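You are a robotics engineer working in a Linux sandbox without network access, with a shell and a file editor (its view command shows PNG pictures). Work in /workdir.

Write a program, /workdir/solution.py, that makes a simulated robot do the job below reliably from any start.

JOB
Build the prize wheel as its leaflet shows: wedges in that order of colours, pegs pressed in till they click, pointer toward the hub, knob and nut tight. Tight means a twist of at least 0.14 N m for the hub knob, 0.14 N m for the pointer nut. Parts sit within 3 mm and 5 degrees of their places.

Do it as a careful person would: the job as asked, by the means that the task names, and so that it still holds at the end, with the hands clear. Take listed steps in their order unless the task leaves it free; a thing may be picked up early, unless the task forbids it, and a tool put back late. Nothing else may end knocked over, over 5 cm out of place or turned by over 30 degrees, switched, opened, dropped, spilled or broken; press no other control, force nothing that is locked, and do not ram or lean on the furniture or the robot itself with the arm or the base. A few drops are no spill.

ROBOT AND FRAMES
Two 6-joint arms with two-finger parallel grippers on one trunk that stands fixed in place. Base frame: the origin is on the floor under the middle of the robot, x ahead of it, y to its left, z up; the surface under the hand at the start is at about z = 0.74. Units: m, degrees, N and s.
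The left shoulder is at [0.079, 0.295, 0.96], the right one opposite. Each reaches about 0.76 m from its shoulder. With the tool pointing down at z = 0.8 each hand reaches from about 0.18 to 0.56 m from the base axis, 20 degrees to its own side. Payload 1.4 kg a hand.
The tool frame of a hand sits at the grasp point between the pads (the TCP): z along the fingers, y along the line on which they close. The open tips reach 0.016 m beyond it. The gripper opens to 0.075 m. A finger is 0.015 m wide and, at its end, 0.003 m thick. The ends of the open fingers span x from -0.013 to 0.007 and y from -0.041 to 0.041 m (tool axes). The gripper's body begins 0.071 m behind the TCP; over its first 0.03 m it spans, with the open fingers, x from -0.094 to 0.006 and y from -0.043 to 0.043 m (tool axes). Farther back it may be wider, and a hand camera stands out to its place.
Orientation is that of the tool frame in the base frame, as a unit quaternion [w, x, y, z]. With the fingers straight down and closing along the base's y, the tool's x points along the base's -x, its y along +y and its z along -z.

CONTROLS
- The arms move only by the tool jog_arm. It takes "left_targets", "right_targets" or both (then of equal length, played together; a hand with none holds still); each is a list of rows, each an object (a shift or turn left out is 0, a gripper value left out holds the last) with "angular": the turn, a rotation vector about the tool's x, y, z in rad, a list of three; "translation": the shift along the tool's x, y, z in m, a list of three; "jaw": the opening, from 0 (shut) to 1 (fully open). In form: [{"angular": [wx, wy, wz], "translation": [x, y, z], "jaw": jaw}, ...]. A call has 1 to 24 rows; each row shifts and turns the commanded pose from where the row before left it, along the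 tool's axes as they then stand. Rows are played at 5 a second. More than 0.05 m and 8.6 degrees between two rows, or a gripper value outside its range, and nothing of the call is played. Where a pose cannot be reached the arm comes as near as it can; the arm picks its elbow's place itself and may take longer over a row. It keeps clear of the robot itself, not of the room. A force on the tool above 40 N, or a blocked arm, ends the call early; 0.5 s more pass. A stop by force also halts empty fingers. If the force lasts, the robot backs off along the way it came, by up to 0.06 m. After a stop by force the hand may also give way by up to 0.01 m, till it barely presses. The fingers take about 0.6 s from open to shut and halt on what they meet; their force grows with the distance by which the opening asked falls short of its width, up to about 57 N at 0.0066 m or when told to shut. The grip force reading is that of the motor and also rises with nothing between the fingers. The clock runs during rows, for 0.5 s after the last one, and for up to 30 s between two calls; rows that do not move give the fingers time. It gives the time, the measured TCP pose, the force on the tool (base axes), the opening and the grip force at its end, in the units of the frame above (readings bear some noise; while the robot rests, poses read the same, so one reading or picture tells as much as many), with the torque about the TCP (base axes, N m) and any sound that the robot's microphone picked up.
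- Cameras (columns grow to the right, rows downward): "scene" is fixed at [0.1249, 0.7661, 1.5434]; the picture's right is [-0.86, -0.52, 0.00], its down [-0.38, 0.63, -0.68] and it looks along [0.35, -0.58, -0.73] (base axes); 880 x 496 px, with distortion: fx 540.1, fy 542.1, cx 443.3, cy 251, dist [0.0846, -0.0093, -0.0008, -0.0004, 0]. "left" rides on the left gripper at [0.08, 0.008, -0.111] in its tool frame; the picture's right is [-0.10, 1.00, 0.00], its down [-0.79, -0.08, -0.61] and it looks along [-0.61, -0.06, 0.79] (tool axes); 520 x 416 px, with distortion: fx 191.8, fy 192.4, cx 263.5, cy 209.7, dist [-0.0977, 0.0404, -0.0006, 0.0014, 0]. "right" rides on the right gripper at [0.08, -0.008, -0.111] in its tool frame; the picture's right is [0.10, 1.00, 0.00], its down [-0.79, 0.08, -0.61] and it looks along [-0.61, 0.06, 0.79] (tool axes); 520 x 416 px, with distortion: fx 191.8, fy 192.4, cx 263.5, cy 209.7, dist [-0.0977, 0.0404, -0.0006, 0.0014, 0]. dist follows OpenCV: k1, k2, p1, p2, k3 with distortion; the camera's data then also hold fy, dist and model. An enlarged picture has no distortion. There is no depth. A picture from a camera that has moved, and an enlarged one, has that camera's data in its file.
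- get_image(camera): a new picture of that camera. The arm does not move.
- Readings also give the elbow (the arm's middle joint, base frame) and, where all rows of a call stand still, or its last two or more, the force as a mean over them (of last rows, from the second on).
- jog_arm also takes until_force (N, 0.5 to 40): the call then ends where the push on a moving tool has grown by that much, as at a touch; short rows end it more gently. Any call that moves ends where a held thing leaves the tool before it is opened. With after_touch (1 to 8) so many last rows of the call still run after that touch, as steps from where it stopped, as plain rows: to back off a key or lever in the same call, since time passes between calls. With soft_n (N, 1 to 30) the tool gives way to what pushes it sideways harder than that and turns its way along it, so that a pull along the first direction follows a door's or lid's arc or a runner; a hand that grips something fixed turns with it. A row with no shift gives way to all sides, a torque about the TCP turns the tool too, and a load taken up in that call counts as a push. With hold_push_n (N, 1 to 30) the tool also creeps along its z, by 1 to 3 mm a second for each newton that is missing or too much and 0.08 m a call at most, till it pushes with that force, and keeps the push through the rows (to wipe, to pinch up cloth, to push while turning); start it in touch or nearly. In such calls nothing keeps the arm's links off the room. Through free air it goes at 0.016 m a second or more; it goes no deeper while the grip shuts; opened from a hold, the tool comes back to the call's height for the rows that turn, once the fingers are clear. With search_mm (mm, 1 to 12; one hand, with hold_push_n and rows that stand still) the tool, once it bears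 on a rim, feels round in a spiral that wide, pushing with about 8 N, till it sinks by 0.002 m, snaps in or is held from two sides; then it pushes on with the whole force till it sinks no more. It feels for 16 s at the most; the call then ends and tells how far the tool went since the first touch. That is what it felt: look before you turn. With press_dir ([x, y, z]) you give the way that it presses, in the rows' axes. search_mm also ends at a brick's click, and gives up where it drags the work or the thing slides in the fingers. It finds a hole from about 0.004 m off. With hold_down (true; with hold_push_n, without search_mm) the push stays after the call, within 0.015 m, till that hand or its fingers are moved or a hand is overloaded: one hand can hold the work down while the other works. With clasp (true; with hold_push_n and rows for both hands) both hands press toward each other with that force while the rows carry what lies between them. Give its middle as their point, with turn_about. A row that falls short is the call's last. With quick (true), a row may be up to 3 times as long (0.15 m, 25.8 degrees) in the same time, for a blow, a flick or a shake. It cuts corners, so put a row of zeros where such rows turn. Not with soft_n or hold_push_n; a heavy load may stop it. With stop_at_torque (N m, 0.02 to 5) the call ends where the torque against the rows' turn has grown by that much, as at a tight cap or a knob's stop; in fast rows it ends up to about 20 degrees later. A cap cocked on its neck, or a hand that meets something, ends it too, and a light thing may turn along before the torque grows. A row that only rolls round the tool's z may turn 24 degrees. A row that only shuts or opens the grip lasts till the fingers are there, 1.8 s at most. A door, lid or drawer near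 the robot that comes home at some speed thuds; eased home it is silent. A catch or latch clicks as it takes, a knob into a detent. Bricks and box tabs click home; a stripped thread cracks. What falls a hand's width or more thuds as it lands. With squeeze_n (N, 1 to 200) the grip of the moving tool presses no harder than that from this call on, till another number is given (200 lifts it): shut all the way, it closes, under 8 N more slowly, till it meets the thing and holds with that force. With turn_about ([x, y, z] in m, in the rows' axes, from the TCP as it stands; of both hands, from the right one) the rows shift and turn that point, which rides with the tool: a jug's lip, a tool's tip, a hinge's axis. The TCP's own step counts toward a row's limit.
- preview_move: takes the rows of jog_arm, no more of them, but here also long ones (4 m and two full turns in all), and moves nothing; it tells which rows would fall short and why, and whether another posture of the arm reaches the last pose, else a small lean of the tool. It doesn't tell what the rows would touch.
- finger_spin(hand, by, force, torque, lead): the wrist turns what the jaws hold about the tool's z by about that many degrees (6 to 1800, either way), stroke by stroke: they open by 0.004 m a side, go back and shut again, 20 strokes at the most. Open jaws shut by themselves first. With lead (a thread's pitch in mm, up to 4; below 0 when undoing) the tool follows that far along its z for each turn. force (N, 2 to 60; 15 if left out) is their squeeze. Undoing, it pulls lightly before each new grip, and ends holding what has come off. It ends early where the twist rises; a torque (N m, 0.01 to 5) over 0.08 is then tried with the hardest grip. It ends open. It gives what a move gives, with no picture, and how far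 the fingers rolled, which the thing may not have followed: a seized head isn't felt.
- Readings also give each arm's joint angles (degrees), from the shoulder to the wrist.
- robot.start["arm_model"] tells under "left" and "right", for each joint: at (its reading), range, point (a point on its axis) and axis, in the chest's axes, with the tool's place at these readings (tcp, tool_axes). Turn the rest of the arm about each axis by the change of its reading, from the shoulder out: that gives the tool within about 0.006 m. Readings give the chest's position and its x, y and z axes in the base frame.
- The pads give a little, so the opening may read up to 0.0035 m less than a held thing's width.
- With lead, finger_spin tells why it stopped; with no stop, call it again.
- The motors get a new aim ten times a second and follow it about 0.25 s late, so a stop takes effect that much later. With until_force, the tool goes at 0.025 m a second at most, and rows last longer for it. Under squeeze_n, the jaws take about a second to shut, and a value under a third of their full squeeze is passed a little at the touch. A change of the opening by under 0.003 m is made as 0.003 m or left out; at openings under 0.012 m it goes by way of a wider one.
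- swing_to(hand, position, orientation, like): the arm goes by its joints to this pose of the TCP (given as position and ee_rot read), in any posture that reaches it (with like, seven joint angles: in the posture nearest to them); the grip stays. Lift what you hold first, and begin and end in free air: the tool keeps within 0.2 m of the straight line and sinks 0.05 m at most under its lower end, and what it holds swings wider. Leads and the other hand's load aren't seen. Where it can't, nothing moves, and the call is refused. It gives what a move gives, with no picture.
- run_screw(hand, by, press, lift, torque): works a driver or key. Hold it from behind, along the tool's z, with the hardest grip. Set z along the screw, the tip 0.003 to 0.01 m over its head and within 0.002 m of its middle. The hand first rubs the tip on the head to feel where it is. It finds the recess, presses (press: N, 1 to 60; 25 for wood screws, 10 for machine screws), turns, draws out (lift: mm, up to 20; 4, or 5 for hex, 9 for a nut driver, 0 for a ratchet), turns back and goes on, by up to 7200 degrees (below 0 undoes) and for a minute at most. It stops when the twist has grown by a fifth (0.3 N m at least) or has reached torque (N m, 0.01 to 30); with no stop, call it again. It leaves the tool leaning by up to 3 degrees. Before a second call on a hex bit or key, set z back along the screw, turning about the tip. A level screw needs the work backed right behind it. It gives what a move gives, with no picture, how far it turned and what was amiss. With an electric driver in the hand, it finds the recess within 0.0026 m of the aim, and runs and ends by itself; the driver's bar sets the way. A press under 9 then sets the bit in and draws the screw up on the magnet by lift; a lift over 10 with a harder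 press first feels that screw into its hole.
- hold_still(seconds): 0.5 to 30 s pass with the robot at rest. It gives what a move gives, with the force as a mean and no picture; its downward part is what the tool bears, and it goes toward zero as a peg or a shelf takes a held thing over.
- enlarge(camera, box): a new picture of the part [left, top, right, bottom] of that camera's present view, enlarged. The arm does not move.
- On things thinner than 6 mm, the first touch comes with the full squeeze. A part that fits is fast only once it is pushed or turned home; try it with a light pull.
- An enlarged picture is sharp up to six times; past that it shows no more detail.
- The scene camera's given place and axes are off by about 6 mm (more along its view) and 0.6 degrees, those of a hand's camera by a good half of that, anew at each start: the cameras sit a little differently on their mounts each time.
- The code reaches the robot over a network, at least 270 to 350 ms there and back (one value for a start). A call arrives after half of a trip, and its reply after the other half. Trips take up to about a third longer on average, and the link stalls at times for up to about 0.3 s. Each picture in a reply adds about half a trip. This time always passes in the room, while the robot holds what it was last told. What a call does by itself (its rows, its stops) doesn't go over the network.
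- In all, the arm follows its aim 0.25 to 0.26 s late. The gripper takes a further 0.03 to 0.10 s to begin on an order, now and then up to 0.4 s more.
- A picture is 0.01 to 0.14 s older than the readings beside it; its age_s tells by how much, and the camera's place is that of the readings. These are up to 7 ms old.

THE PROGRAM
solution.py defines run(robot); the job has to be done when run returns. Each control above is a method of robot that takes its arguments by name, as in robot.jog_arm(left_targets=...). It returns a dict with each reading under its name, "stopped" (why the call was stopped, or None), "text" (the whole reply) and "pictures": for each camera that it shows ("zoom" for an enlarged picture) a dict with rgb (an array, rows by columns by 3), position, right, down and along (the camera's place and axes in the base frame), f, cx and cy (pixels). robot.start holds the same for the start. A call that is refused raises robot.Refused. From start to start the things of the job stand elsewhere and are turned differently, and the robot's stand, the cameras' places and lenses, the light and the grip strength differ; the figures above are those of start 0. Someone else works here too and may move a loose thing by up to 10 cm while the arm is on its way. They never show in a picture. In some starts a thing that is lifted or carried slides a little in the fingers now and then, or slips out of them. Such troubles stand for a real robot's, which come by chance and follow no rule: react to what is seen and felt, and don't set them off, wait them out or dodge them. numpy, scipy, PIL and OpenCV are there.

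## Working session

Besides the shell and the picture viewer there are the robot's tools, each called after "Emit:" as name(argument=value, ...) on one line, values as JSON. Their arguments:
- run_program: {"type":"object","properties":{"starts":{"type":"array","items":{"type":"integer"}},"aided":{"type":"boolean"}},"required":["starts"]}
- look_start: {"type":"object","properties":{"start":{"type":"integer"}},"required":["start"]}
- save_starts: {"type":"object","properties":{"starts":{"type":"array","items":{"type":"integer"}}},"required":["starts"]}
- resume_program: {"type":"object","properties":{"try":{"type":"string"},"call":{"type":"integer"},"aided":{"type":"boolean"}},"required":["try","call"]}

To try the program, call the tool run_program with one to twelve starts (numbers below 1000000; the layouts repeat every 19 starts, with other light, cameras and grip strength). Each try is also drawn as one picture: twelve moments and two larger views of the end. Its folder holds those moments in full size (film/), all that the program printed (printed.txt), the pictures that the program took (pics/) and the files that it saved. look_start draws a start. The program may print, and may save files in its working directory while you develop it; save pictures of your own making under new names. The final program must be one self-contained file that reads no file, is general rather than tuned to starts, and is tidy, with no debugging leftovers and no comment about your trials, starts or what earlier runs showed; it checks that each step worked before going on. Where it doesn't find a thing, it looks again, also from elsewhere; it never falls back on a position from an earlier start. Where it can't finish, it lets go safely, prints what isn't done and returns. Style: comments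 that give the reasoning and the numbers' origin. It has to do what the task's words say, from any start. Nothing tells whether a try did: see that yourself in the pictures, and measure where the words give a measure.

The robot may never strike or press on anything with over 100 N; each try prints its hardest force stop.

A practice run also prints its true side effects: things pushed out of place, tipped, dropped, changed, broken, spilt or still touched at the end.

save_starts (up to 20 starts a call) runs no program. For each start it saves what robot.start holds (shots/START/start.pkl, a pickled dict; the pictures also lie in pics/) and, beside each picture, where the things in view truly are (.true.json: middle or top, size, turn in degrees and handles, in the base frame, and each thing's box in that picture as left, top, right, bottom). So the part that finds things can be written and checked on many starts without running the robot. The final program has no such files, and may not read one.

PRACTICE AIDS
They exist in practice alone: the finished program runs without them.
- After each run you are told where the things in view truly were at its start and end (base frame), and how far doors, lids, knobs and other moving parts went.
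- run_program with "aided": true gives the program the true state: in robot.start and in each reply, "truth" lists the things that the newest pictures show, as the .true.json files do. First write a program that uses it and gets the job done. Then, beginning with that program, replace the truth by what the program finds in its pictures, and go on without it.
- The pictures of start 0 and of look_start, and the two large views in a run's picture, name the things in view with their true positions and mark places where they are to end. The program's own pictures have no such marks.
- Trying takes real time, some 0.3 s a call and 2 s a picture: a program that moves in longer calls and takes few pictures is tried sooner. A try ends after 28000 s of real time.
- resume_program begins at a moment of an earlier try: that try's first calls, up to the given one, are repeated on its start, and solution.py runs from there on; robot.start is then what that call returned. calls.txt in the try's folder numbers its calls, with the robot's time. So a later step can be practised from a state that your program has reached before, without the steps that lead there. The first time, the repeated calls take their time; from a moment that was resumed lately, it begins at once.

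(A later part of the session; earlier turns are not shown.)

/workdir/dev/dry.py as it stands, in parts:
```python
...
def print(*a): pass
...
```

```bash
cd /workdir; cat dev/src/62_model.py; sed -n 1,175p dev/src/80_job.py
```

```text
# ---------------------------------------------------------------------------------------------
# The state of the work
# ---------------------------------------------------------------------------------------------

# The leaflet's steps, in their order.
STEPS = [["stand"], ["bearing"], ["disc"], [colour + " wedge" for colour in WEDGE_COLOURS],
         [f"peg {k + 1}" for k in range(6)], ["collar"], ["knob"], ["post"], ["pointer"], ["nut"]]
HOLE_RADIUS = 62 * MM
SPINS = turn(2, np.arange(0, 360, 15) * DEG)
# Where each part sits on the stand, and how far above that it slips onto its shaft or into its hole.
SEATS = {"bearing": (0, 20.8, 63.7), "disc": (0, 32.8, 51.7), "collar": (0, 64.8, 19.7), "knob": (0, 74.8, 9.7),
         "post": (ROD_X, 20.3, 79.7), "pointer": (ROD_X, 80.3, 19.7), "nut": (ROD_X, 90.3, 9.7)}
WEDGE_SEAT, WEDGE_ENTRY, PEG_SEAT, PEG_ENTRY = 12 * MM, 12 * MM, 3 * MM, 21 * MM    # over the disc's underside
PEG_PROUD = 8.5 * MM    # a peg drops only until its tip meets the narrow hole in the disc


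class Bench:
    """Where everything is believed to be."""

    def __init__(self, arms):
        self.arms, self.parts = arms, kit()
        self.stand, self.disc = self.parts["stand"], self.parts["disc"]
        self.inside, self.fixtures = None, np.zeros(MAP_SIZE, np.float32)
        self.floor = 0.0

    def placed(self, but=()):
        return [part for part in self.parts.values() if part.pose is not None and part not in but]

    def lost(self):
        return [part for part in self.parts.values() if part.pose is None]

    def due(self):
        """The parts that are left of the first step that is not done."""
        left = ([self.parts[name] for name in step if not self.parts[name].done] for step in STEPS)
        return next(filter(None, left), [])

    def obstacles(self, but=(), reserved=0.0):
        if self.disc.fitted and not self.parts["collar"].fitted:
            reserved = np.maximum(reserved, plan_of(ROD_GUARD, self.stand.pose))
        return Obstacles(np.maximum(self.fixtures, reserved), self.placed(but))

    def room(self, obstacles):
        """For each cell, how far it is to the next thing or to the table's edge."""
        free = scipy.ndimage.distance_transform_edt(obstacles.heights == 0) * CELL
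        return np.minimum(free, self.inside - 10 * MM)

    def shelf(self, height):
        """The cells within reach where a part or the rack has a top about this high."""
        tops = [plan_of(part.shape, part.pose) for part in self.placed()]
        tops.append(RACK_TOP * np.isclose(self.fixtures, RACK_TOP + 1 * MM))
        near = np.min([apart(CELLS, arm.chain.base) for arm in self.arms], axis=0) < 0.7
        return near & (np.abs(np.array(tops) - height) < 2.5 * MM).any(0)

    def wheel(self):
        return [part for part in self.placed() if part.fitted and part.shape in (DISC, WEDGE, PEG)]

    def assembly(self):
        return [self.stand] + [part for part in self.placed([self.stand]) if part.fitted]

    def height_of(self, part):
        """Of the stand, or of the disc on it, as first measured from many sides."""
        return self.floor + (SEATS["disc"][1] * MM if part is self.disc else 0.0)

    def move_together(self, parts, pose):
        """Puts the first of these parts at pose, and the others with it."""
        change = pose @ inverse(parts[0].pose)
        for part in parts:
            part.pose = change @ part.pose

    def fixed(self):
        return [part for part in self.assembly() if part not in self.wheel()]

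    def move_on_axle(self, parts, pose):
        """The wheel and the stand turn each by itself, but share the axle."""
        self.move_together(parts, pose)
        for group in (self.wheel(), self.fixed()):
            if group and group[0] is not parts[0]:
                self.move_together(group, shift(*(place_of(pose) - place_of(group[0].pose))[:2]) @ group[0].pose)

    def seats(self, part):
        """The poses in which the part is where it belongs, and its way down to them."""
        if part.shape is WEDGE:
            first = next((other for other in self.wheel() if other.shape is WEDGE), None)
            if first is None:
                return self.free_holes(WEDGE) @ shift(z=WEDGE_SEAT), WEDGE_ENTRY
            onward = WEDGE_COLOURS.index(part.colour) - WEDGE_COLOURS.index(first.colour)
            slot = np.rint(yaw_of(inverse(self.disc.pose) @ first.pose) / (60 * DEG)) + onward
            return (self.disc.pose @ turn(2, slot * 60 * DEG) @ shift(HOLE_RADIUS, 0, WEDGE_SEAT))[None], WEDGE_ENTRY
        if part.shape is PEG:
            return (self.free_holes(PEG)[:, None] @ shift(z=PEG_SEAT) @ SPINS).reshape(-1, 4, 4), PEG_ENTRY
        x, z, entry = np.array(SEATS[part.name]) * MM
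        # The pointer's tip is on its -x, where the hub is; the disc may have any turn.
        return self.stand.pose @ shift(x, 0, z) @ (SPINS[:1] if part.shape is POINTER else SPINS), entry

    def seat_under(self, part):
        """Of a wedge or peg that is on the wheel."""
        slot = np.rint(np.arctan2(*place_of(inverse(self.disc.pose) @ part.pose)[1::-1]) / (60 * DEG))
        seat = self.disc.pose @ turn(2, slot * 60 * DEG) @ shift(HOLE_RADIUS)
        if part.shape is WEDGE:
            return seat @ shift(z=WEDGE_SEAT)
        return seat @ shift(z=PEG_SEAT) @ turn(2, yaw_of(inverse(seat) @ part.pose))

    def free_holes(self, shape):
        holes = self.disc.pose @ turn(2, np.arange(6) * 60 * DEG) @ shift(HOLE_RADIUS)
        filled = [place_of(part.pose) for part in self.wheel() if part.shape is shape]
        return np.array([hole for hole in holes if all(apart(place_of(hole), f) > 0.02 for f in filled)])

    def pick_cost(self, part, obstacles):
        firm, rough = (grip_costs(self.arms, obstacles, grips, part.pose[None]).min()
                       for grips in (part.rest.firm, part.rest.rough))
        return min(firm, rough + ROUGH_COST)

    def seat_costs(self, part, obstacles):
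        """The grip_costs of getting the part into each of its seats."""
        goals, entry = self.seats(part)
        if part.shape in (KNOB, NUT):
            return stroke_costs(self.arms, obstacles, part.rest.firm, goals, entry + 0.02)
        if part.shape is PEG:
            pressing = grip_costs(self.arms, obstacles, PEG_HEAD, goals[::len(SPINS)]).min((0, 2))
            return (grip_costs(self.arms, obstacles, part.rest.firm, shift(z=PEG_PROUD + 1 * MM) @ goals, 0.03)
                    + 0.5 * np.repeat(pressing, len(SPINS))[:, None])
        return grip_costs(self.arms, obstacles, part.rest.firm, goals, entry + 0.02)

    def detour(self, part, finish, reserved=0.0, limit=np.inf):
        """A move to a spot on the table. finish: the costs, by arm and firm grip, of what is to follow."""
        if part.rest.hanging:    # it would not stand on the table
            return NO_LEG
        around, obstacles = self.obstacles([part]), self.obstacles([part], reserved)
        spots, best = free_spots(self.arms, self.room(obstacles), part, part.rest.pose), NO_LEG
        for rough in (False, True):
            best = best_of([best, by_way_of_spot(self.arms, around, obstacles, spots, part, rough,
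                                                 finish.min(1, keepdims=True), min(best.cost, limit))])
        return best

    def plan(self, parts):
        """The next move that brings one of these parts nearer to its seat."""
        legs, costs = [], []
        for part in parts:
            obstacles, firm = self.obstacles([part]), part.rest.firm
            start = grip_costs(self.arms, obstacles, firm, part.pose[None])
            if part.rest.toppled:    # as it is round, its first grip stands for all
                goals, prices = free_spots(self.arms, self.room(obstacles), part, part.tipped_over)
                first = Grips(firm.tools[:1], firm.widths[:1])
                finish = grip_costs(self.arms, obstacles, first, goals) + prices[:, None]
            else:
                goals, finish = self.seats(part)[0], self.seat_costs(part, obstacles)
            side, goal, grip = cheapest(start + finish)
            goal = goals[goal] @ firm.tools[0] @ inverse(firm.tools[grip]) if part.rest.toppled else goals[goal]
            legs.append(Leg((start + finish).min(), part, self.arms[side], grip_of(firm, firm, grip), goal,
                            not part.rest.toppled))
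            costs.append((start.min() + finish.min() + REGRIP_COST, finish))
        for part, (bound, finish) in zip(parts, costs):
            limit = best_of(legs).cost
            if np.isfinite(finish.min()) and (bound < limit or limit > finish.min() + REGRIP_COST + ROUGH_COST):
                legs.append(self.detour(part, finish, limit=limit))
        return best_of(legs)

    def handier_turn(self, part):
        """The turn of the wheel that makes an awkward seat on it easy to get at; else 0."""
        home, angles, costs = self.disc.pose, np.array(sorted(range(-150, 181, 30), key=abs)) * DEG, []
        for angle in angles:
            price = bool(angle) * (1.2 + abs(angle) / np.pi)
            if price < min(costs, default=np.inf) - 1:
                self.move_together(self.wheel(), home @ turn(2, angle))
                costs.append(self.seat_costs(part, self.obstacles([part])).min() + price)
        self.move_together(self.wheel(), home)
        note('turn costs', np.array(costs))  # dev
        return angles[np.argmin(costs)]

    def choose_site(self, stuck):
        """A pose for the stand where knob and nut can be turned from straight above, the table it
        needs on the way and there, and the parts that lie on that; the stuck ones have to stay."""
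        home, loose = self.stand.pose, self.placed([self.stand])
        corners = carry(home, mirrored(STAND_PLATE, 0) * MM)
        edge = along_lines(corners, np.roll(corners, 1, 0), 4 * MM)[0]
        moves = at_height(np.mgrid[-0.24:0.01:0.01, -0.12:0.125:0.01].reshape(2, -1).T, 0.0)
        sites = upright(moves) @ home
        cost = np.zeros(len(sites))
        for name in ("knob", "nut"):
            x, z, _ = np.array(SEATS[name]) * MM
            cost += stroke_costs(self.arms, None, TURNING, sites @ shift(x, 0, z)).min((0, 2))
        cost += 8 * np.maximum(np.max([apart(place_of(sites), arm.chain.base) for arm in self.arms], 0) - 0.5, 0)
        swept = edge + moves[:, None, None] * np.linspace(0, 1, 25)[:, None, None]
        cost[(grown(self.fixtures, 6 * MM)[cell_of(swept[:, 2:])] > 0).any((1, 2))] = np.inf
        cost[self.inside[cell_of(swept[:, -1])].min(1) < 6 * MM] = np.inf
        cost += np.maximum(1 - self.inside[cell_of(place_of(sites))] / 0.16, 0)    # room for what drops off the wheel
        in_way = []
        for part in loose:
            away = scipy.ndimage.distance_transform_edt(plan_of(part.shape, part.pose) == 0) * CELL
            near = away[cell_of(swept)].min(2)
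            in_way.append((near[:, 2:].min(1) < 7 * MM) | (near[:, -1] < 14 * MM)
                          | (away[cell_of(place_of(sites))] < 0.09))
            cost[in_way[-1]] += np.inf if part in stuck else 0.3 + 5 * part.shape.size
        k = cost.argmin()
        if np.isinf(cost[k]):
            raise Trouble("there is no place for the stand within reach")
        # The way there and the finished wheel are kept free.
        reserved = np.max([plan_of(STAND, upright(moves[k] * share) @ home) for share in np.linspace(0, 1, 9)], 0)
        reserved = np.maximum(np.minimum(reserved, 0.02), plan_of(FINISHED, sites[k]))
        blocking = [part for part, blocks in zip(loose, in_way) if blocks[k]]
        for part in loose:    # what the wheel would shut in has to go too
            if part not in blocking + stuck:
                others = self.placed([part, self.stand, self.disc, *blocking])
                wheel = plan_of(STAND if part.shape in (BEARING, DISC) else FINISHED, sites[k])
                then = self.pick_cost(part, Obstacles(np.maximum(self.fixtures, wheel), others))
                if then > 3 and then > self.pick_cost(part, Obstacles(self.fixtures, others)) + 2:
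                    blocking.append(part)
        return sites[k], reserved, blocking

    def plan_aside(self, part, site, reserved):
        """A move that gets the part out of the way, to where it is handy for the stand at this site."""
        # What matters of its seat is about where it is and which way up.
        goals = site @ shift(ROD_X * MM * (part.name in ("post", "pointer", "nut")), 0, 0.06) @ SPINS
        finish = grip_costs(self.arms, None, part.rest.firm, goals[:1] if part.shape is POINTER else goals)
        return self.detour(part, np.minimum(finish, 12), reserved)

    def plan_access(self, part, site, reserved):
        """A move that takes a neighbour away from where the hand has to be to take this part."""
        loose, grips = self.placed([part, *self.assembly()]), part.rest.rough
        costs = grip_costs(self.arms, self.obstacles([part, *loose]), grips, part.pose[None]).min((0, 1))
        usable = np.nonzero(np.isfinite(costs))[0]
        tools, widths = part.pose @ grips.tools[usable], grips.widths[usable]
        blocks = np.array([crowding(Obstacles(0 * self.fixtures, [other]), tools, widths, usable >= 0) == np.inf
                           for other in loose]).reshape(len(loose), len(usable))
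        for k in np.argsort(costs[usable] + 5 * blocks.sum(0))[:6]:
            hand = Shape(hand_shape(round(opened(widths[k], OPENINGS[0]) / MM)).solids + HAND_BACK)
            lane = np.maximum(reserved, np.minimum(plan_of(hand, tools[k]), 1 * MM))
            leg = best_of(self.plan_aside(other, site, lane) for other in itertools.compress(loose, blocks[:, k]))
            if leg.part:
                return leg
        return NO_LEG
# ---------------------------------------------------------------------------------------------
# The job
# ---------------------------------------------------------------------------------------------

# Views of the table for the left hand (mirrored for the right): x, y, height, heading, tilt. They
# also move every joint widely, which the calibration needs.
SURVEY = [(0.30, 0.42, 0.24, 0, 0), (0.42, 0.50, 0.19, -20, 15), (0.55, 0.36, 0.21, 10, 17),
          (0.42, 0.35, 0.18, -70, 45), (0.36, 0.33, 0.19, 0, -15), (0.40, 0.25, 0.29, -55, 20),
          (0.50, 0.20, 0.19, 10, 15), (0.30, 0.17, 0.23, 50, 5), (0.50, 0.10, 0.23, -10, 30),
          (0.38, 0.08, 0.19, -100, -15), (0.46, -0.02, 0.22, -15, 35), (0.32, 0.05, 0.26, -20, 15),
          (0.40, 0.22, 0.18, -15, 55)]
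# Middles of the patches in which the table is searched from near by.
AREAS = np.array([(x, y, 0.0) for y in (0.55, 0.33, 0.11, -0.11, -0.33) for x in (0.38, 0.6)])
# What a part may lie on besides the table: a flat part, the rack, the stand's plate, the disc, a wedge.
FLOORS = (12 * MM, RACK_TOP, 20 * MM, 44.8 * MM, 56.8 * MM)

MOVES = 150                 # about 50 make the whole job
MISHAPS, REPEATS = 25, 4    # put up with in all, and of the same one


class Job(Fitter):

    @property
    def setbacks(self):
        """What is worth another attempt. A ValueError comes from a fit or plan that had nothing to go by."""
        return Trouble, self.arm.robot.Refused, ValueError

    def survey(self):
        """Pictures of the whole table from both hands."""
        pictures = []
        for arm in self.arms:
            self.arm, side = arm, np.sign(arm.chain.base[1])
            for x, y, z, heading, tilt in SURVEY:
                arm.sweep([arm.chain.joints(hand_pose([x, y * side, z], heading * side * DEG, tilt * DEG))], FULL_GAP)
                pictures.append(arm.picture())
            arm.sweep([arm.chain.joints(arm.berth)])
        return pictures

    def find(self, plans, parts):
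        """Gives these parts the likeliest poses that no other part has."""
        bench, kinds = self.bench, collections.defaultdict(list)
        for part in sorted(parts, key=lambda part: -part.shape.size):
            kinds[part.shape, part.colour].append(part)
        for alike in kinds.values():
            finds = [find for plan in plans for find in plan.candidates(alike[0], len(alike), bench.placed())]
            for merit, pose, rest in sorted(finds, key=lambda find: -find[0]):
                if alike and merit > alike[0].merit_needed(pose) and not is_taken(alike[0], pose, bench.placed()):
                    part = alike.pop(0)
                    part.pose, part.rest = pose, rest
                    note('found', part.name, merit, place_of(pose) / MM, part.rests.index(rest), level=1 + (len(parts) > 3))  # dev

    def find_lost(self, pictures):
        """On the table first, then on top of other things."""
        bench = self.bench
        overlooked = [part for part in bench.lost() if not part.lost_at]
        self.find([Plan(pictures)], bench.lost())
        for part in set(overlooked) - set(bench.lost()):    # till now it was taken for a fixture
            bench.fixtures[grown(plan_of(part.shape, part.pose), 10 * MM) > 0] = 0
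        if bench.lost():
            shelves = [(floor, bench.shelf(floor)) for floor in FLOORS]
            self.find([Plan(pictures, floor, 2, shelf) for floor, shelf in shelves if shelf.any()], bench.lost())
        for part in bench.placed(bench.assembly()):
            part.lay(part.pose)

    def prepare(self):
        """Calibrates both arms on the room, and finds the kit."""
        self.arms[1].sweep([self.arms[1].chain.joints(self.arms[1].berth)])
        pictures = self.survey()
        calibrate(self.arms, pictures)
        self.take_stock(pictures)

    def take_stock(self, pictures):
        bench, parts = self.bench, list(self.bench.parts.values())
        for arm in self.arms:
            arm.table_shade = table_shade([picture for picture in pictures if picture.arm is arm])
        self.find([Plan(pictures, 0.0, 7)], [part for part in parts if part.shape.size > 0.09])
        level(self.arms, pictures, parts)
        for part in parts:
            part.pose = None
        self.find([Plan(pictures)], parts)
        level(self.arms, pictures, parts)
        bench.inside, bench.fixtures = table_and_fixtures(pictures, bench.placed())
        self.find_lost(pictures)
        bench.inside, bench.fixtures = table_and_fixtures(pictures, bench.placed())

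    def look_at(self, place):
        """Looks round a place on the table for what has been knocked or moved away, and for what is lost."""
        bench, self.suspect = self.bench, None
        pictures = self.look_round(place, 0.13)
        for part in bench.placed(bench.assembly()):
            near = apart(place_of(part.pose), place) < 0.13
            views = best_views(pictures, part.shape, part.pose, 3) if near else []
            if views and all(colour_fit([view], part.shape, part.pose, part.colour) < 0.35 for view in views):
                note('gone', part.name)  # dev
                part.lose()
        if bench.lost():
            self.find_lost(pictures)

    def search(self, part):
        """Looks for a lost part round the place where it last was, then all over the table."""
        # Each search is a little off the one before, for new views.
        places = AREAS + 0.03 * turn(2, 2.4 * (part.sought + len(part.lost_at)))[:3, 0]
        if part.lost_at:
            places = [at_height(part.lost_at[-1], 0.0), *places[np.argsort(apart(places, part.lost_at[-1]))]]
        for place in places:
            self.look_at(place)
            if part.pose is not None:
                return
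        part.sought, self.unsure = part.sought + 1, self.bench.stand.fitted    # it may have dropped into its seat
        raise Trouble(f"the {part.name} is nowhere to be seen")

    def look_over(self):
        """Looks at the assembly from several sides, and corrects what is believed of it."""
        bench = self.bench
        review(bench, self.look_round(place_of(bench.stand.pose) + 0.04 * UP, 0.11), False)
        if any(part.shape in ON_ROD for part in bench.assembly() + bench.due()):
            review(bench, self.look_round(place_of(bench.stand.pose @ shift(ROD_X * MM, 0, 0.07)), 0.07), True)
        self.unsure = False

    def carry_out(self, leg):
        note('PLAN', leg.part.name, leg.arm.side, 'cost', leg.cost, 'final', leg.final, 'tilt', (np.pi - lean_of(leg.part.pose @ leg.grip.hold)) / DEG, 'width', leg.grip.width / MM, 'span', leg.grip.span / MM)  # dev
        self.use(leg.arm)
        self.take(leg.part, leg.grip)
        if leg.final:
            self.fit(leg.part, leg.goal)
        else:
            self.put_down(leg.goal)

    def bring_stand(self):
        """Clears the way for the stand, one part a time, and then draws it to where the hands work best."""
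        bench, stand, stuck = self.bench, self.bench.stand, []
        while True:
            site, reserved, in_way = bench.choose_site(stuck)
            note('SITE', place_of(site) / MM, [part.name for part in in_way])  # dev
            if not in_way:
                break
            for planner in (bench.plan_aside, bench.plan_access):
                leg = best_of(planner(part, site, reserved) for part in in_way)
                if leg.part:
                    return self.carry_out(leg)
            stuck += in_way
        if apart(place_of(site), place_of(stand.pose)) > 15 * MM:
            ends = np.array([stand.pose, site])
            costs = grip_costs(self.arms, bench.obstacles([stand]), stand.rest.firm, ends).sum(1)
            hold, width, _ = self.hover_over(stand, stand.rest.firm, costs)
            self.sight([stand], place_of(stand.pose), 0.08, 1)
            self.slide([stand], stand, hold, width, [site])
            self.sight([stand], place_of(stand.pose), 0.08, 4)
        stand.fitted = True

    def work_on(self, parts):
        """One move toward getting these parts of a step done."""
        bench, shape = self.bench, parts[0].shape
        for part in parts:    # a peg that has keeled over in its hole is taken out and put in again
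            if shape is PEG and part.fitted and lean_of(part.pose) > 15 * DEG:
                part.fitted, part.rest = False, part.rests[1]
        begun = [part for part in parts if part.fitted]
        if shape is STAND:
            self.bring_stand()
        elif begun:
            (self.press if shape is PEG else self.screw)(begun[0])
        else:
            leg = bench.plan(parts)
            if shape in (WEDGE, PEG) and (angle := bench.handier_turn(leg.part or parts[0])):
                return self.turn_wheel(angle)
            if np.isinf(leg.cost):
                site = bench.stand.pose
                leg = best_of(bench.plan_access(part, site, plan_of(FINISHED, site)) for part in parts)
            if np.isinf(leg.cost):
                parts[0].lose()    # it may be something else that lies there
                raise Trouble(f"no hand can move the {parts[0].name} as it has to")
            self.carry_out(leg)
        if shape in (WEDGE, PEG, NUT) and all(part.done for part in parts):
            self.unsure = True
```

```bash
cd /workdir; cat > solution.py <<'E'
import numpy as np, cv2
from scipy.spatial.transform import Rotation as R
def brief(r):
    print(r['t'], r['right_position'], r['right_ee_rot'], r['right_contact_force'], r['right_moment'], r['right_finger_gap'], r['right_joint angles'], r.get('stopped'))
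def run(robot):
    r = robot.start; brief(r); print(r['text'][:600])
    robot.enlarge(camera='scene', box=[330, 120, 700, 330])
    for k in range(14):
        M = R.from_quat(np.roll(r['right_ee_rot'], -1)).as_matrix()
        r = robot.jog_arm(right_targets=[{'translation': (M.T @ [0, 0, .005]).tolist()}]); brief(r)
    robot.get_image(camera='scene')
    robot.enlarge(camera='scene', box=[330, 120, 700, 330])
E
```

```text
(no output)
```

Emit:
resume_program(try="064_start301", call=429, aided=true)

```text
start 301: the program ran to its end; ended at 1094 s after 17 calls; force stops 2, the hardest at 40 N; side effects: none; picture: runs/065_start301/film.png
truly, at the start (base frame, m): wheel stand middle [0.617, 0.069, 0.79], turned -90.0 degrees; thrust bearing middle [0.477, 0.081, 0.746], turned 140.0 degrees; wheel disc middle [0.61, 0.321, 0.756], turned -85.0 degrees; prize wedge middle [0.655, -0.11, 0.746], turned 167.0 degrees; prize wedge middle [0.397, -0.245, 0.746], turned -95.0 degrees; prize wedge middle [0.513, -0.21, 0.746], turned 17.0 degrees; prize wedge middle [0.436, -0.117, 0.746], turned -179.0 degrees; prize wedge middle [0.654, -0.211, 0.746], turned 91.0 degrees; prize wedge middle [0.525, -0.1, 0.746], turned 178.0 degrees; hub collar middle [0.591, -0.142, 0.745], turned -111.0 degrees; pointer post middle [0.592, -0.097, 0.77], turned 70.0 degrees; pointer middle [0.399, 0.086, 0.745], turned 36.0 degrees; wheel peg middle [0.466, 0.456, 0.747], turned -10.0 degrees; wheel peg middle [0.484, 0.387, 0.747], turned 40.0 degrees; wheel peg middle [0.453, 0.267, 0.747], turned 133.0 degrees; wheel peg middle [0.361, 0.422, 0.747], turned 45.0 degrees
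truly, at the end (base frame, m): wheel stand middle [0.414, 0.034, 0.79], turned -90.0 degrees; thrust bearing middle [0.414, 0.06, 0.767], turned 124.0 degrees; wheel disc middle [0.414, 0.06, 0.789], turned 140.0 degrees; prize wedge middle [0.655, -0.11, 0.746], turned 167.0 degrees; prize wedge middle [0.369, 0.096, 0.791], turned 139.0 degrees; prize wedge middle [0.36, 0.039, 0.791], turned -160.0 degrees; prize wedge middle [0.436, -0.117, 0.746], turned -179.0 degrees; prize wedge middle [0.456, 0.024, 0.791], turned -39.0 degrees; prize wedge middle [0.468, 0.079, 0.791], turned 20.0 degrees; hub collar middle [0.591, -0.142, 0.745], turned -111.0 degrees; pointer post middle [0.592, -0.097, 0.77], turned 70.0 degrees; pointer middle [0.493, 0.239, 0.745], turned 42.0 degrees; wheel peg middle [0.466, 0.456, 0.747], turned -10.0 degrees; wheel peg middle [0.484, 0.387, 0.747], turned 40.0 degrees; wheel peg middle [0.453, 0.267, 0.747], turned 133.0 degrees; wheel peg middle [0.361, 0.422, 0.747], turned 45.0 degrees
7.4, -7.7]
right_elbow: [0.2569, -
1078.1 [0.4545, 0.0411, 0.8249] [0.098, -0.409, 0.906, 0.053] [-4.2, -2.9, -0.8] [0.03, -0.04, -0.03] 0.0588 [40.7, 65.4, 0.0, 38.6, 63.6, 87.4, -7.7] None
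1079.2 [0.4551, 0.0414, 0.8303] [0.098, -0.409, 0.906, 0.053] [-0.8, -0.2, -0.9] [0.01, -0.01, -0.01] 0.0588 [40.6, 65.5, 0.0, 37.1, 64.9, 87.4, -7.7] None
1080.3 [0.4543, 0.0419, 0.8344] [0.098, -0.41, 0.905, 0.053] [-0.8, -1.3, 0.3] [0.01, -0.03, 0.02] 0.0588 [40.7, 65.6, 0.0, 35.9, 66.0, 87.4, -7.6] None
1081.3 [0.4552, 0.0415, 0.8415] [0.099, -0.409, 0.906, 0.053] [-6.1, -4.3, -0.4] [0.05, -0.05, 0.0] 0.0588 [40.7, 65.6, 0.0, 34.3, 67.4, 87.4, -7.7] None
1082.4 [0.4555, 0.0425, 0.848] [0.101, -0.41, 0.905, 0.053] [-6.3, -6.4, -0.6] [0.04, -0.04, 0.0] 0.0588 [40.7, 66.0, 0.0, 32.2, 69.0, 87.4, -7.7] None
1083.5 [0.4544, 0.0416, 0.852] [0.099, -0.41, 0.905, 0.053] [-6.1, -5.1, -0.1] [0.04, -0.02, 0.01] 0.0588 [40.7, 65.9, 0.0, 31.4, 70.0, 87.4, -7.7] None
1084.6 [0.4535, 0.0412, 0.8543] [0.096, -0.41, 0.906, 0.052] [-6.8, -5.7, -1.7] [0.04, -0.03, 0.03] 0.0588 [40.7, 66.7, 0.0, 29.3, 71.8, 87.4, -7.7] None
1085.7 [0.4583, 0.045, 0.8589] [0.107, -0.409, 0.904, 0.055] [-10.5, -8.6, -2.8] [0.14, -0.21, 0.04] 0.0588 [40.7, 67.6, 0.0, 26.6, 72.2, 87.4, -7.7] None
1086.9 [0.4487, 0.0363, 0.8255] [0.068, -0.409, 0.909, 0.044] [2.4, 1.3, -2.5] [0.04, -0.03, 0.0] 0.0588 [40.7, 70.0, 0.0, 29.4, 71.6, 87.4, -7.7] stopped in row 1 (right hand): the force on the tool passed its limit at 40 N (the readings are from after the stop); the commanded pose is now the measured one
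1088.0 [0.4519, 0.0385, 0.8421] [0.081, -0.41, 0.907, 0.048] [-3.4, -2.7, -0.8] [0.07, -0.05, 0.04] 0.0588 [40.6, 69.0, 0.0, 27.4, 73.0, 87.4, -7.7] None
1089.1 [0.4524, 0.0398, 0.8451] [0.087, -0.409, 0.907, 0.049] [-17.9, -14.7, -4.8] [0.18, -0.21, 0.0] 0.0588 [40.7, 68.2, 0.0, 28.3, 72.3, 87.4, -7.7] None
1090.3 [0.4503, 0.0373, 0.8245] [0.072, -0.409, 0.908, 0.045] [3.8, 3.0, -1.8] [0.02, -0.05, 0.01] 0.0588 [40.7, 70.0, 0.0, 29.6, 71.1, 87.4, -7.7] stopped in row 1 (right hand): the force on the tool passed its limit at 40 N (the readings are from after the stop); the commanded pose is now the measured one
1091.4 [0.4534, 0.0401, 0.8372] [0.083, -0.41, 0.907, 0.049] [4.4, 3.0, 0.2] [0.01, -0.03, 0.02] 0.0588 [40.6, 69.8, 0.0, 27.0, 72.5, 87.4, -7.7] None
1092.5 [0.4507, 0.0378, 0.8436] [0.08, -0.41, 0.907, 0.047] [-4.6, -4.5, -0.7] [0.05, -0.07, -0.02] 0.0588 [40.6, 68.8, 0.0, 27.6, 73.3, 87.4, -7.7] None
```

```bash
cd /workdir; cat dev/src/10_chain.py; sed -n 1,75p dev/src/60_plan.py; grep -n "LEAST_BEND" dev/src/*.py | cut -c1-140; cat > solution.py <<'E'
import numpy as np, cv2
from scipy.spatial.transform import Rotation as R
def brief(r):
    print(r['t'], r['right_position'], r['right_ee_rot'], r['right_contact_force'], r['right_finger_gap'], r['right_joint angles'], (r.get('stopped') or '')[:20])
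def run(robot):
    r = robot.start; brief(r)
    robot.enlarge(camera='scene', box=[330, 100, 600, 252])
    robot.get_image(camera='right')
E
```

```text
# ---------------------------------------------------------------------------------------------
# The arm's geometry
# ---------------------------------------------------------------------------------------------

LEAST_BEND = 12 * DEG    # with an elbow any straighter, a millimetre of reach takes whole degrees


class Chain:
    """Closed-form kinematics of one arm, with its lengths taken from robot.start["arm_model"].

    Joints: heading, shoulder, elbow, wrist pitch, wrist swing, roll. They are signed alike for both
    arms (the readings are mirrored), and the swing is zero when the hand is straight.
    Poses are given in the table's frame, whose z is zero on the table; seat is the base frame in it.
    """

    seat = shift(z=-0.74)

    def __init__(self, start, side):
        model = start["arm_model"][side]
        point, axis = np.array(model["point"]), np.array(model["axis"])
        chest = np.array(start["chest position"])
        self.mirror = axis[0, 2]
        self.base = chest + [point[0, 0], point[0, 1], point[1, 2]]
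        self.shoulder = apart(point[1], point[0])
        self.upper = length(point[3] - point[1])
        forearm = point[4] - point[3]
        self.fore = length(forearm)
        self.crook = (model["at"][1] + model["at"][3]) * DEG - np.arccos(forearm[2] / self.fore)
        wrist = point[5] + axis[5] * np.dot(point[6] - point[5], axis[5])
        self.wrist = length(wrist - point[4])
        self.tool = np.array(model["tool_axes"]) @ (model["tcp"] - wrist)
        self.limits = np.sort([self.signed(ends) for ends in np.transpose(model["range"])], axis=0)
        tool = shift(*(chest + model["tcp"]))
        tool[:3, :3] = Rotation.from_matrix(np.transpose(model["tool_axes"])).as_matrix()
        self.mount = inverse(tool) @ camera_pose(start["pictures"][side])

    def signed(self, readings):
        a = np.asarray(readings) * DEG
        return np.array([self.mirror * a[0], a[1], a[3], a[4],
                         self.mirror * (a[5] - np.pi / 2), self.mirror * a[6]])

    def links(self, q):
        """The frame of each joint, and last that of the tool."""
        q = np.moveaxis(np.asarray(q), -1, 0)
        steps = (self.seat @ shift(*self.base) @ turn(2, q[0]), shift(self.shoulder) @ turn(1, q[1]),
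                 shift(z=self.upper) @ turn(1, q[2] - self.crook),
                 shift(z=self.fore) @ turn(1, q[3] + self.crook),
                 shift(z=self.wrist) @ turn(0, q[4]), turn(2, q[5]), shift(*self.tool))
        return list(itertools.accumulate(steps, np.matmul))

    def pose(self, q):
        return self.links(q)[-1]

    def jacobian(self, q, point):
        """Rows: turn and shift of a point that rides on the hand; columns: joints."""
        frames = self.links(q)
        axes = np.array([frame[:3, k] for frame, k in zip(frames, (2, 1, 1, 1, 0, 2))])
        arms = point - np.array([place_of(frame) for frame in frames[:6]])
        return np.hstack([axes, np.cross(axes, arms)]).T

    def joints(self, pose, least_bend=0.0):
        """Elbow-up joints for a pose; one beyond its reach is pointed at, with the least bend."""
        pose = inverse(self.seat) @ pose
        centre = place_of(pose) - pose[..., :3, :3] @ self.tool - self.base
        heading = np.arctan2(centre[..., 1], centre[..., 0])
        local = turn(2, -heading) @ pose
        pitch = np.arctan2(local[..., 0, 2], local[..., 2, 2]) % (2 * np.pi)
        out = length(centre[..., :2]) - self.shoulder - self.wrist * np.sin(pitch)
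        high = centre[..., 2] - self.wrist * np.cos(pitch)
        cosine = (out ** 2 + high ** 2 - self.upper ** 2 - self.fore ** 2) / (2 * self.upper * self.fore)
        bend = np.arccos(np.clip(cosine, -1, np.cos(least_bend)))
        shoulder = np.arctan2(out, high) - np.arctan2(self.fore * np.sin(bend),
                                                      self.upper + self.fore * np.cos(bend))
        elbow = bend + self.crook
        return np.stack([heading, shoulder, elbow, pitch - shoulder - elbow,
                         -np.arcsin(np.clip(local[..., 1, 2], -1, 1)),
                         np.arctan2(local[..., 1, 0], local[..., 1, 1])], -1)

    def steps(self, start, end, stride):
        """Joint angles along the way, at most stride apart (a turn of 8 degrees counts as 45 mm)."""
        poses = self.pose(np.linspace(start, end, 9))
        moves = np.array([difference(b, a) for a, b in zip(poses, poses[1:])])
        far = 8 * max(length(moves[:, 3:]).max(), length(moves[:, :3]).max() * 45 * MM / (8 * DEG))
        return np.linspace(start, end, int(far / stride) + 2)[1:]

    def slack(self, q):
        """Angle left to the nearest joint limit, or to the least bend of the elbow."""
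        room = np.minimum(q - self.limits[0], self.limits[1] - q).min(-1)
        return np.minimum(room, q[..., 2] - self.crook - LEAST_BEND)


def camera_pose(picture):
    pose = shift(*picture["position"])
    axes = np.transpose([picture["right"], picture["down"], picture["along"]])
    pose[:3, :3] = Rotation.from_matrix(axes).as_matrix()
    return pose
# ---------------------------------------------------------------------------------------------
# Choosing the arm, the grip and, where one grip will not do, a spot to put the part down between
# ---------------------------------------------------------------------------------------------

# The tool's pose and the part's width as the open fingers come down, and when they have closed.
Grip = collections.namedtuple("Grip", "approach span hold width")
Leg = collections.namedtuple("Leg", "cost part arm grip goal final")
NO_LEG = Leg(np.inf, None, None, None, None, False)
OPENINGS = np.array([9, 4]) * MM     # room beside each finger: as liked, and the least
REGRIP_COST, ROUGH_COST = 2.5, 2.5   # in the units of strain()
STROKE = turn(2, -np.linspace(0, 52, 9) * DEG)


def opened(width, room):
    return np.minimum(width + 2 * room, FULL_GAP)


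def strain(arm, tools, rise=0.03):
    """How awkward it is to bring the tool down to each pose from this high; inf if impossible."""
    q = arm.chain.joints(tools)
    slack = np.minimum(arm.slack(q), arm.slack(arm.chain.joints(shift(z=rise) @ tools)) + 2 * DEG)
    tilt, bend = np.pi - lean_of(tools), q[..., 2] - arm.chain.crook
    cost = (0.4 * (tilt / (30 * DEG)) ** 2 + 3 * np.maximum(1 - slack / (16 * DEG), 0) ** 2
            + 0.15 * q[..., 5] ** 2 + 0.3 * q[..., 4] ** 2)
    # A nearly straight elbow has no reach left to correct with, and its friction reads as a great force.
    cost += 4 * np.maximum(1 - (bend - LEAST_BEND) / (26 * DEG), 0) ** 2
    for bad in arm.shunned:
        cost += 1.5 * np.exp(-(length(q - bad) / (25 * DEG)) ** 2)
    return np.where(slack > 3 * DEG, cost, np.inf)


def deepened(arm, tool):
    """A grip that was planned to fall short goes as much deeper as the arm can afford."""
    depths = np.linspace(0, SHORTFALL * (np.pi - lean_of(tool) > STRETCHED), 5)
    tools = shift(*np.outer(unit(at_height(tool[:3, 2], 0.0)), depths)) @ tool
    return tools[np.sum(arm.slack(arm.chain.joints(tools[1:])) > 6 * DEG)]


def crowding(obstacles, tools, widths, wanted):
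    """What the neighbours add to the cost of the wanted tool poses, with the fingers opened."""
    cost, widths = np.full(wanted.shape, np.inf), np.broadcast_to(widths, wanted.shape)
    for width in np.unique(widths[wanted]):
        these = wanted & (widths == width)
        _, first, back = np.unique(tools[these].round(4) + 0.0, axis=0, return_index=True, return_inverse=True)
        poses, extra = tools[these][first], np.full(len(first), np.inf)
        for price, room, ease in ((0, OPENINGS[0], 1), (0.7, OPENINGS[1], 1), (2, OPENINGS[1], 0)):
            left = np.nonzero(np.isinf(extra))[0]
            for batch in np.array_split(left, len(left) // 200 + 1):
                extra[batch[obstacles.clears(poses[batch], opened(width, room), ease)]] = price
        cost[these] = extra[back]
    return cost


def grip_costs(arms, obstacles, grips, poses, rise=0.03):
    """By arm, pose of the part and grip. Without obstacles, only the reach counts."""
    tools = poses[:, None] @ grips.tools
    cost = np.array([strain(arm, tools, rise) for arm in arms])
    if obstacles is not None:
        cost += crowding(obstacles, tools, grips.widths, np.isfinite(cost).any(0))
    return cost


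def stroke_costs(arms, obstacles, grips, poses, rise=0.03):
    """Like grip_costs, for turning the part clockwise from straight above. An elbow that is nearly
    straight would drag the stand about with the least error."""
    costs = [grip_costs(arms, obstacles, grips, poses @ step, rise) for step in STROKE[[0, 4, -1]]]
    tools = poses[:, None] @ grips.tools
    bend = np.array([arm.chain.joints(poses[:, None] @ STROKE[[0, -1], None, None] @ grips.tools)[..., 2].min(0)
                     - arm.chain.crook for arm in arms])
    stiff = 8 * np.maximum(1 - bend / (65 * DEG), 0) ** 2
    return np.where(lean_of(tools) > 179 * DEG, np.max(costs, axis=0) + stiff, np.inf)


def cheapest(costs):
    return np.unravel_index(costs.argmin(), costs.shape)
dev/src/10_chain.py:5:LEAST_BEND = 12 * DEG    # with an elbow any straighter, a millimetre of reach takes whole degrees
dev/src/10_chain.py:89:        return np.minimum(room, q[..., 2] - self.crook - LEAST_BEND)
dev/src/20_arm.py:125:        q = self.chain.joints(np.array([nudged(start, step * share) for share in shares[1:]]), LEAST_BEND)
dev/src/20_arm.py:170:            q = self.spare_heading(self.chain.joints(pose, LEAST_BEND)[None])[0]
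dev/src/60_plan.py:26:    cost += 4 * np.maximum(1 - (bend - LEAST_BEND) / (26 * DEG), 0) ** 2
```

Emit:
resume_program(try="064_start301", call=460, aided=true)

```text
start 301: the program ran to its end; ended at 1168 s after 2 calls; force stops 1, the hardest at 40 N; side effects: none; picture: runs/066_start301/film.png
truly, at the start (base frame, m): wheel stand middle [0.617, 0.069, 0.79], turned -90.0 degrees; thrust bearing middle [0.477, 0.081, 0.746], turned 140.0 degrees; wheel disc middle [0.61, 0.321, 0.756], turned -85.0 degrees; prize wedge middle [0.655, -0.11, 0.746], turned 167.0 degrees; prize wedge middle [0.397, -0.245, 0.746], turned -95.0 degrees; prize wedge middle [0.513, -0.21, 0.746], turned 17.0 degrees; prize wedge middle [0.436, -0.117, 0.746], turned -179.0 degrees; prize wedge middle [0.654, -0.211, 0.746], turned 91.0 degrees; prize wedge middle [0.525, -0.1, 0.746], turned 178.0 degrees; hub collar middle [0.591, -0.142, 0.745], turned -111.0 degrees; pointer post middle [0.592, -0.097, 0.77], turned 70.0 degrees; pointer middle [0.399, 0.086, 0.745], turned 36.0 degrees; wheel peg middle [0.466, 0.456, 0.747], turned -10.0 degrees; wheel peg middle [0.484, 0.387, 0.747], turned 40.0 degrees; wheel peg middle [0.453, 0.267, 0.747], turned 133.0 degrees; wheel peg middle [0.361, 0.422, 0.747], turned 45.0 degrees
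truly, at the end (base frame, m): wheel stand middle [0.414, 0.034, 0.79], turned -90.0 degrees; wheel disc middle [0.414, 0.06, 0.789], turned 139.0 degrees; prize wedge middle [0.655, -0.11, 0.746], turned 167.0 degrees; prize wedge middle [0.371, 0.097, 0.791], turned 137.0 degrees; prize wedge middle [0.36, 0.04, 0.791], turned -161.0 degrees; prize wedge middle [0.436, -0.117, 0.746], turned -179.0 degrees; prize wedge middle [0.456, 0.024, 0.791], turned -40.0 degrees; prize wedge middle [0.469, 0.078, 0.791], turned 18.0 degrees; hub collar middle [0.591, -0.142, 0.745], turned -111.0 degrees; pointer post middle [0.592, -0.097, 0.77], turned 70.0 degrees; pointer middle [0.493, 0.239, 0.745], turned 42.0 degrees; wheel peg middle [0.466, 0.456, 0.747], turned -10.0 degrees; wheel peg middle [0.484, 0.387, 0.747], turned 40.0 degrees; wheel peg middle [0.453, 0.267, 0.747], turned 133.0 degrees; wheel peg middle [0.361, 0.422, 0.747], turned 45.0 degrees; wheel peg middle [0.422, 0.516, 0.747], turned 167.0 degrees
1166.3 [0.6558, -0.0933, 0.7818] [0.352, -0.118, 0.927, 0.057] [-0.9, -0.5, 0.3] 0.0748 [19.4, 66.5, 0.0, 54.5, 17.1, 91.9, 4.0]
```

Emit:
resume_program(try="064_start301", call=512, aided=true)

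```text
start 301: the program ran to its end; ended at 1295 s after 2 calls; force stops 7, the hardest at 40 N; side effects: none; picture: runs/067_start301/film.png
truly, at the start (base frame, m): wheel stand middle [0.617, 0.069, 0.79], turned -90.0 degrees; thrust bearing middle [0.477, 0.081, 0.746], turned 140.0 degrees; wheel disc middle [0.61, 0.321, 0.756], turned -85.0 degrees; prize wedge middle [0.655, -0.11, 0.746], turned 167.0 degrees; prize wedge middle [0.397, -0.245, 0.746], turned -95.0 degrees; prize wedge middle [0.513, -0.21, 0.746], turned 17.0 degrees; prize wedge middle [0.436, -0.117, 0.746], turned -179.0 degrees; prize wedge middle [0.654, -0.211, 0.746], turned 91.0 degrees; prize wedge middle [0.525, -0.1, 0.746], turned 178.0 degrees; hub collar middle [0.591, -0.142, 0.745], turned -111.0 degrees; pointer post middle [0.592, -0.097, 0.77], turned 70.0 degrees; pointer middle [0.399, 0.086, 0.745], turned 36.0 degrees; wheel peg middle [0.466, 0.456, 0.747], turned -10.0 degrees; wheel peg middle [0.484, 0.387, 0.747], turned 40.0 degrees; wheel peg middle [0.453, 0.267, 0.747], turned 133.0 degrees; wheel peg middle [0.361, 0.422, 0.747], turned 45.0 degrees
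truly, at the end (base frame, m): wheel stand middle [0.414, 0.034, 0.79], turned -90.0 degrees; wheel disc middle [0.414, 0.06, 0.789], turned 139.0 degrees; prize wedge middle [0.655, -0.11, 0.746], turned 166.0 degrees; prize wedge middle [0.371, 0.097, 0.791], turned 137.0 degrees; prize wedge middle [0.36, 0.04, 0.791], turned -161.0 degrees; prize wedge middle [0.436, -0.117, 0.746], turned -179.0 degrees; prize wedge middle [0.456, 0.024, 0.791], turned -40.0 degrees; prize wedge middle [0.469, 0.078, 0.791], turned 18.0 degrees; hub collar middle [0.591, -0.142, 0.745], turned -111.0 degrees; pointer post middle [0.589, -0.104, 0.77], turned 80.0 degrees; pointer middle [0.493, 0.239, 0.745], turned 42.0 degrees; wheel peg middle [0.466, 0.456, 0.747], turned -10.0 degrees; wheel peg middle [0.484, 0.387, 0.747], turned 40.0 degrees; wheel peg middle [0.453, 0.267, 0.747], turned 133.0 degrees; wheel peg middle [0.361, 0.422, 0.747], turned 45.0 degrees; wheel peg middle [0.422, 0.516, 0.747], turned 167.0 degrees
1293.3 [0.6058, -0.1172, 0.768] [0.185, -0.122, 0.975, 0.012] [-5.8, -2.7, 3.9] 0.0747 [19.0, 77.4, 0.0, 28.5, 52.9, 92.9, 4.2] stopped in row 2 (ri
```

Emit:
save_starts(starts=[301,303])

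```text
shots/301: start.pkl, pics/000_scene.true.json, pics/000_right.true.json, pics/000_left.true.json
shots/303: start.pkl, pics/000_scene.true.json, pics/000_right.true.json, pics/000_left.true.json
```

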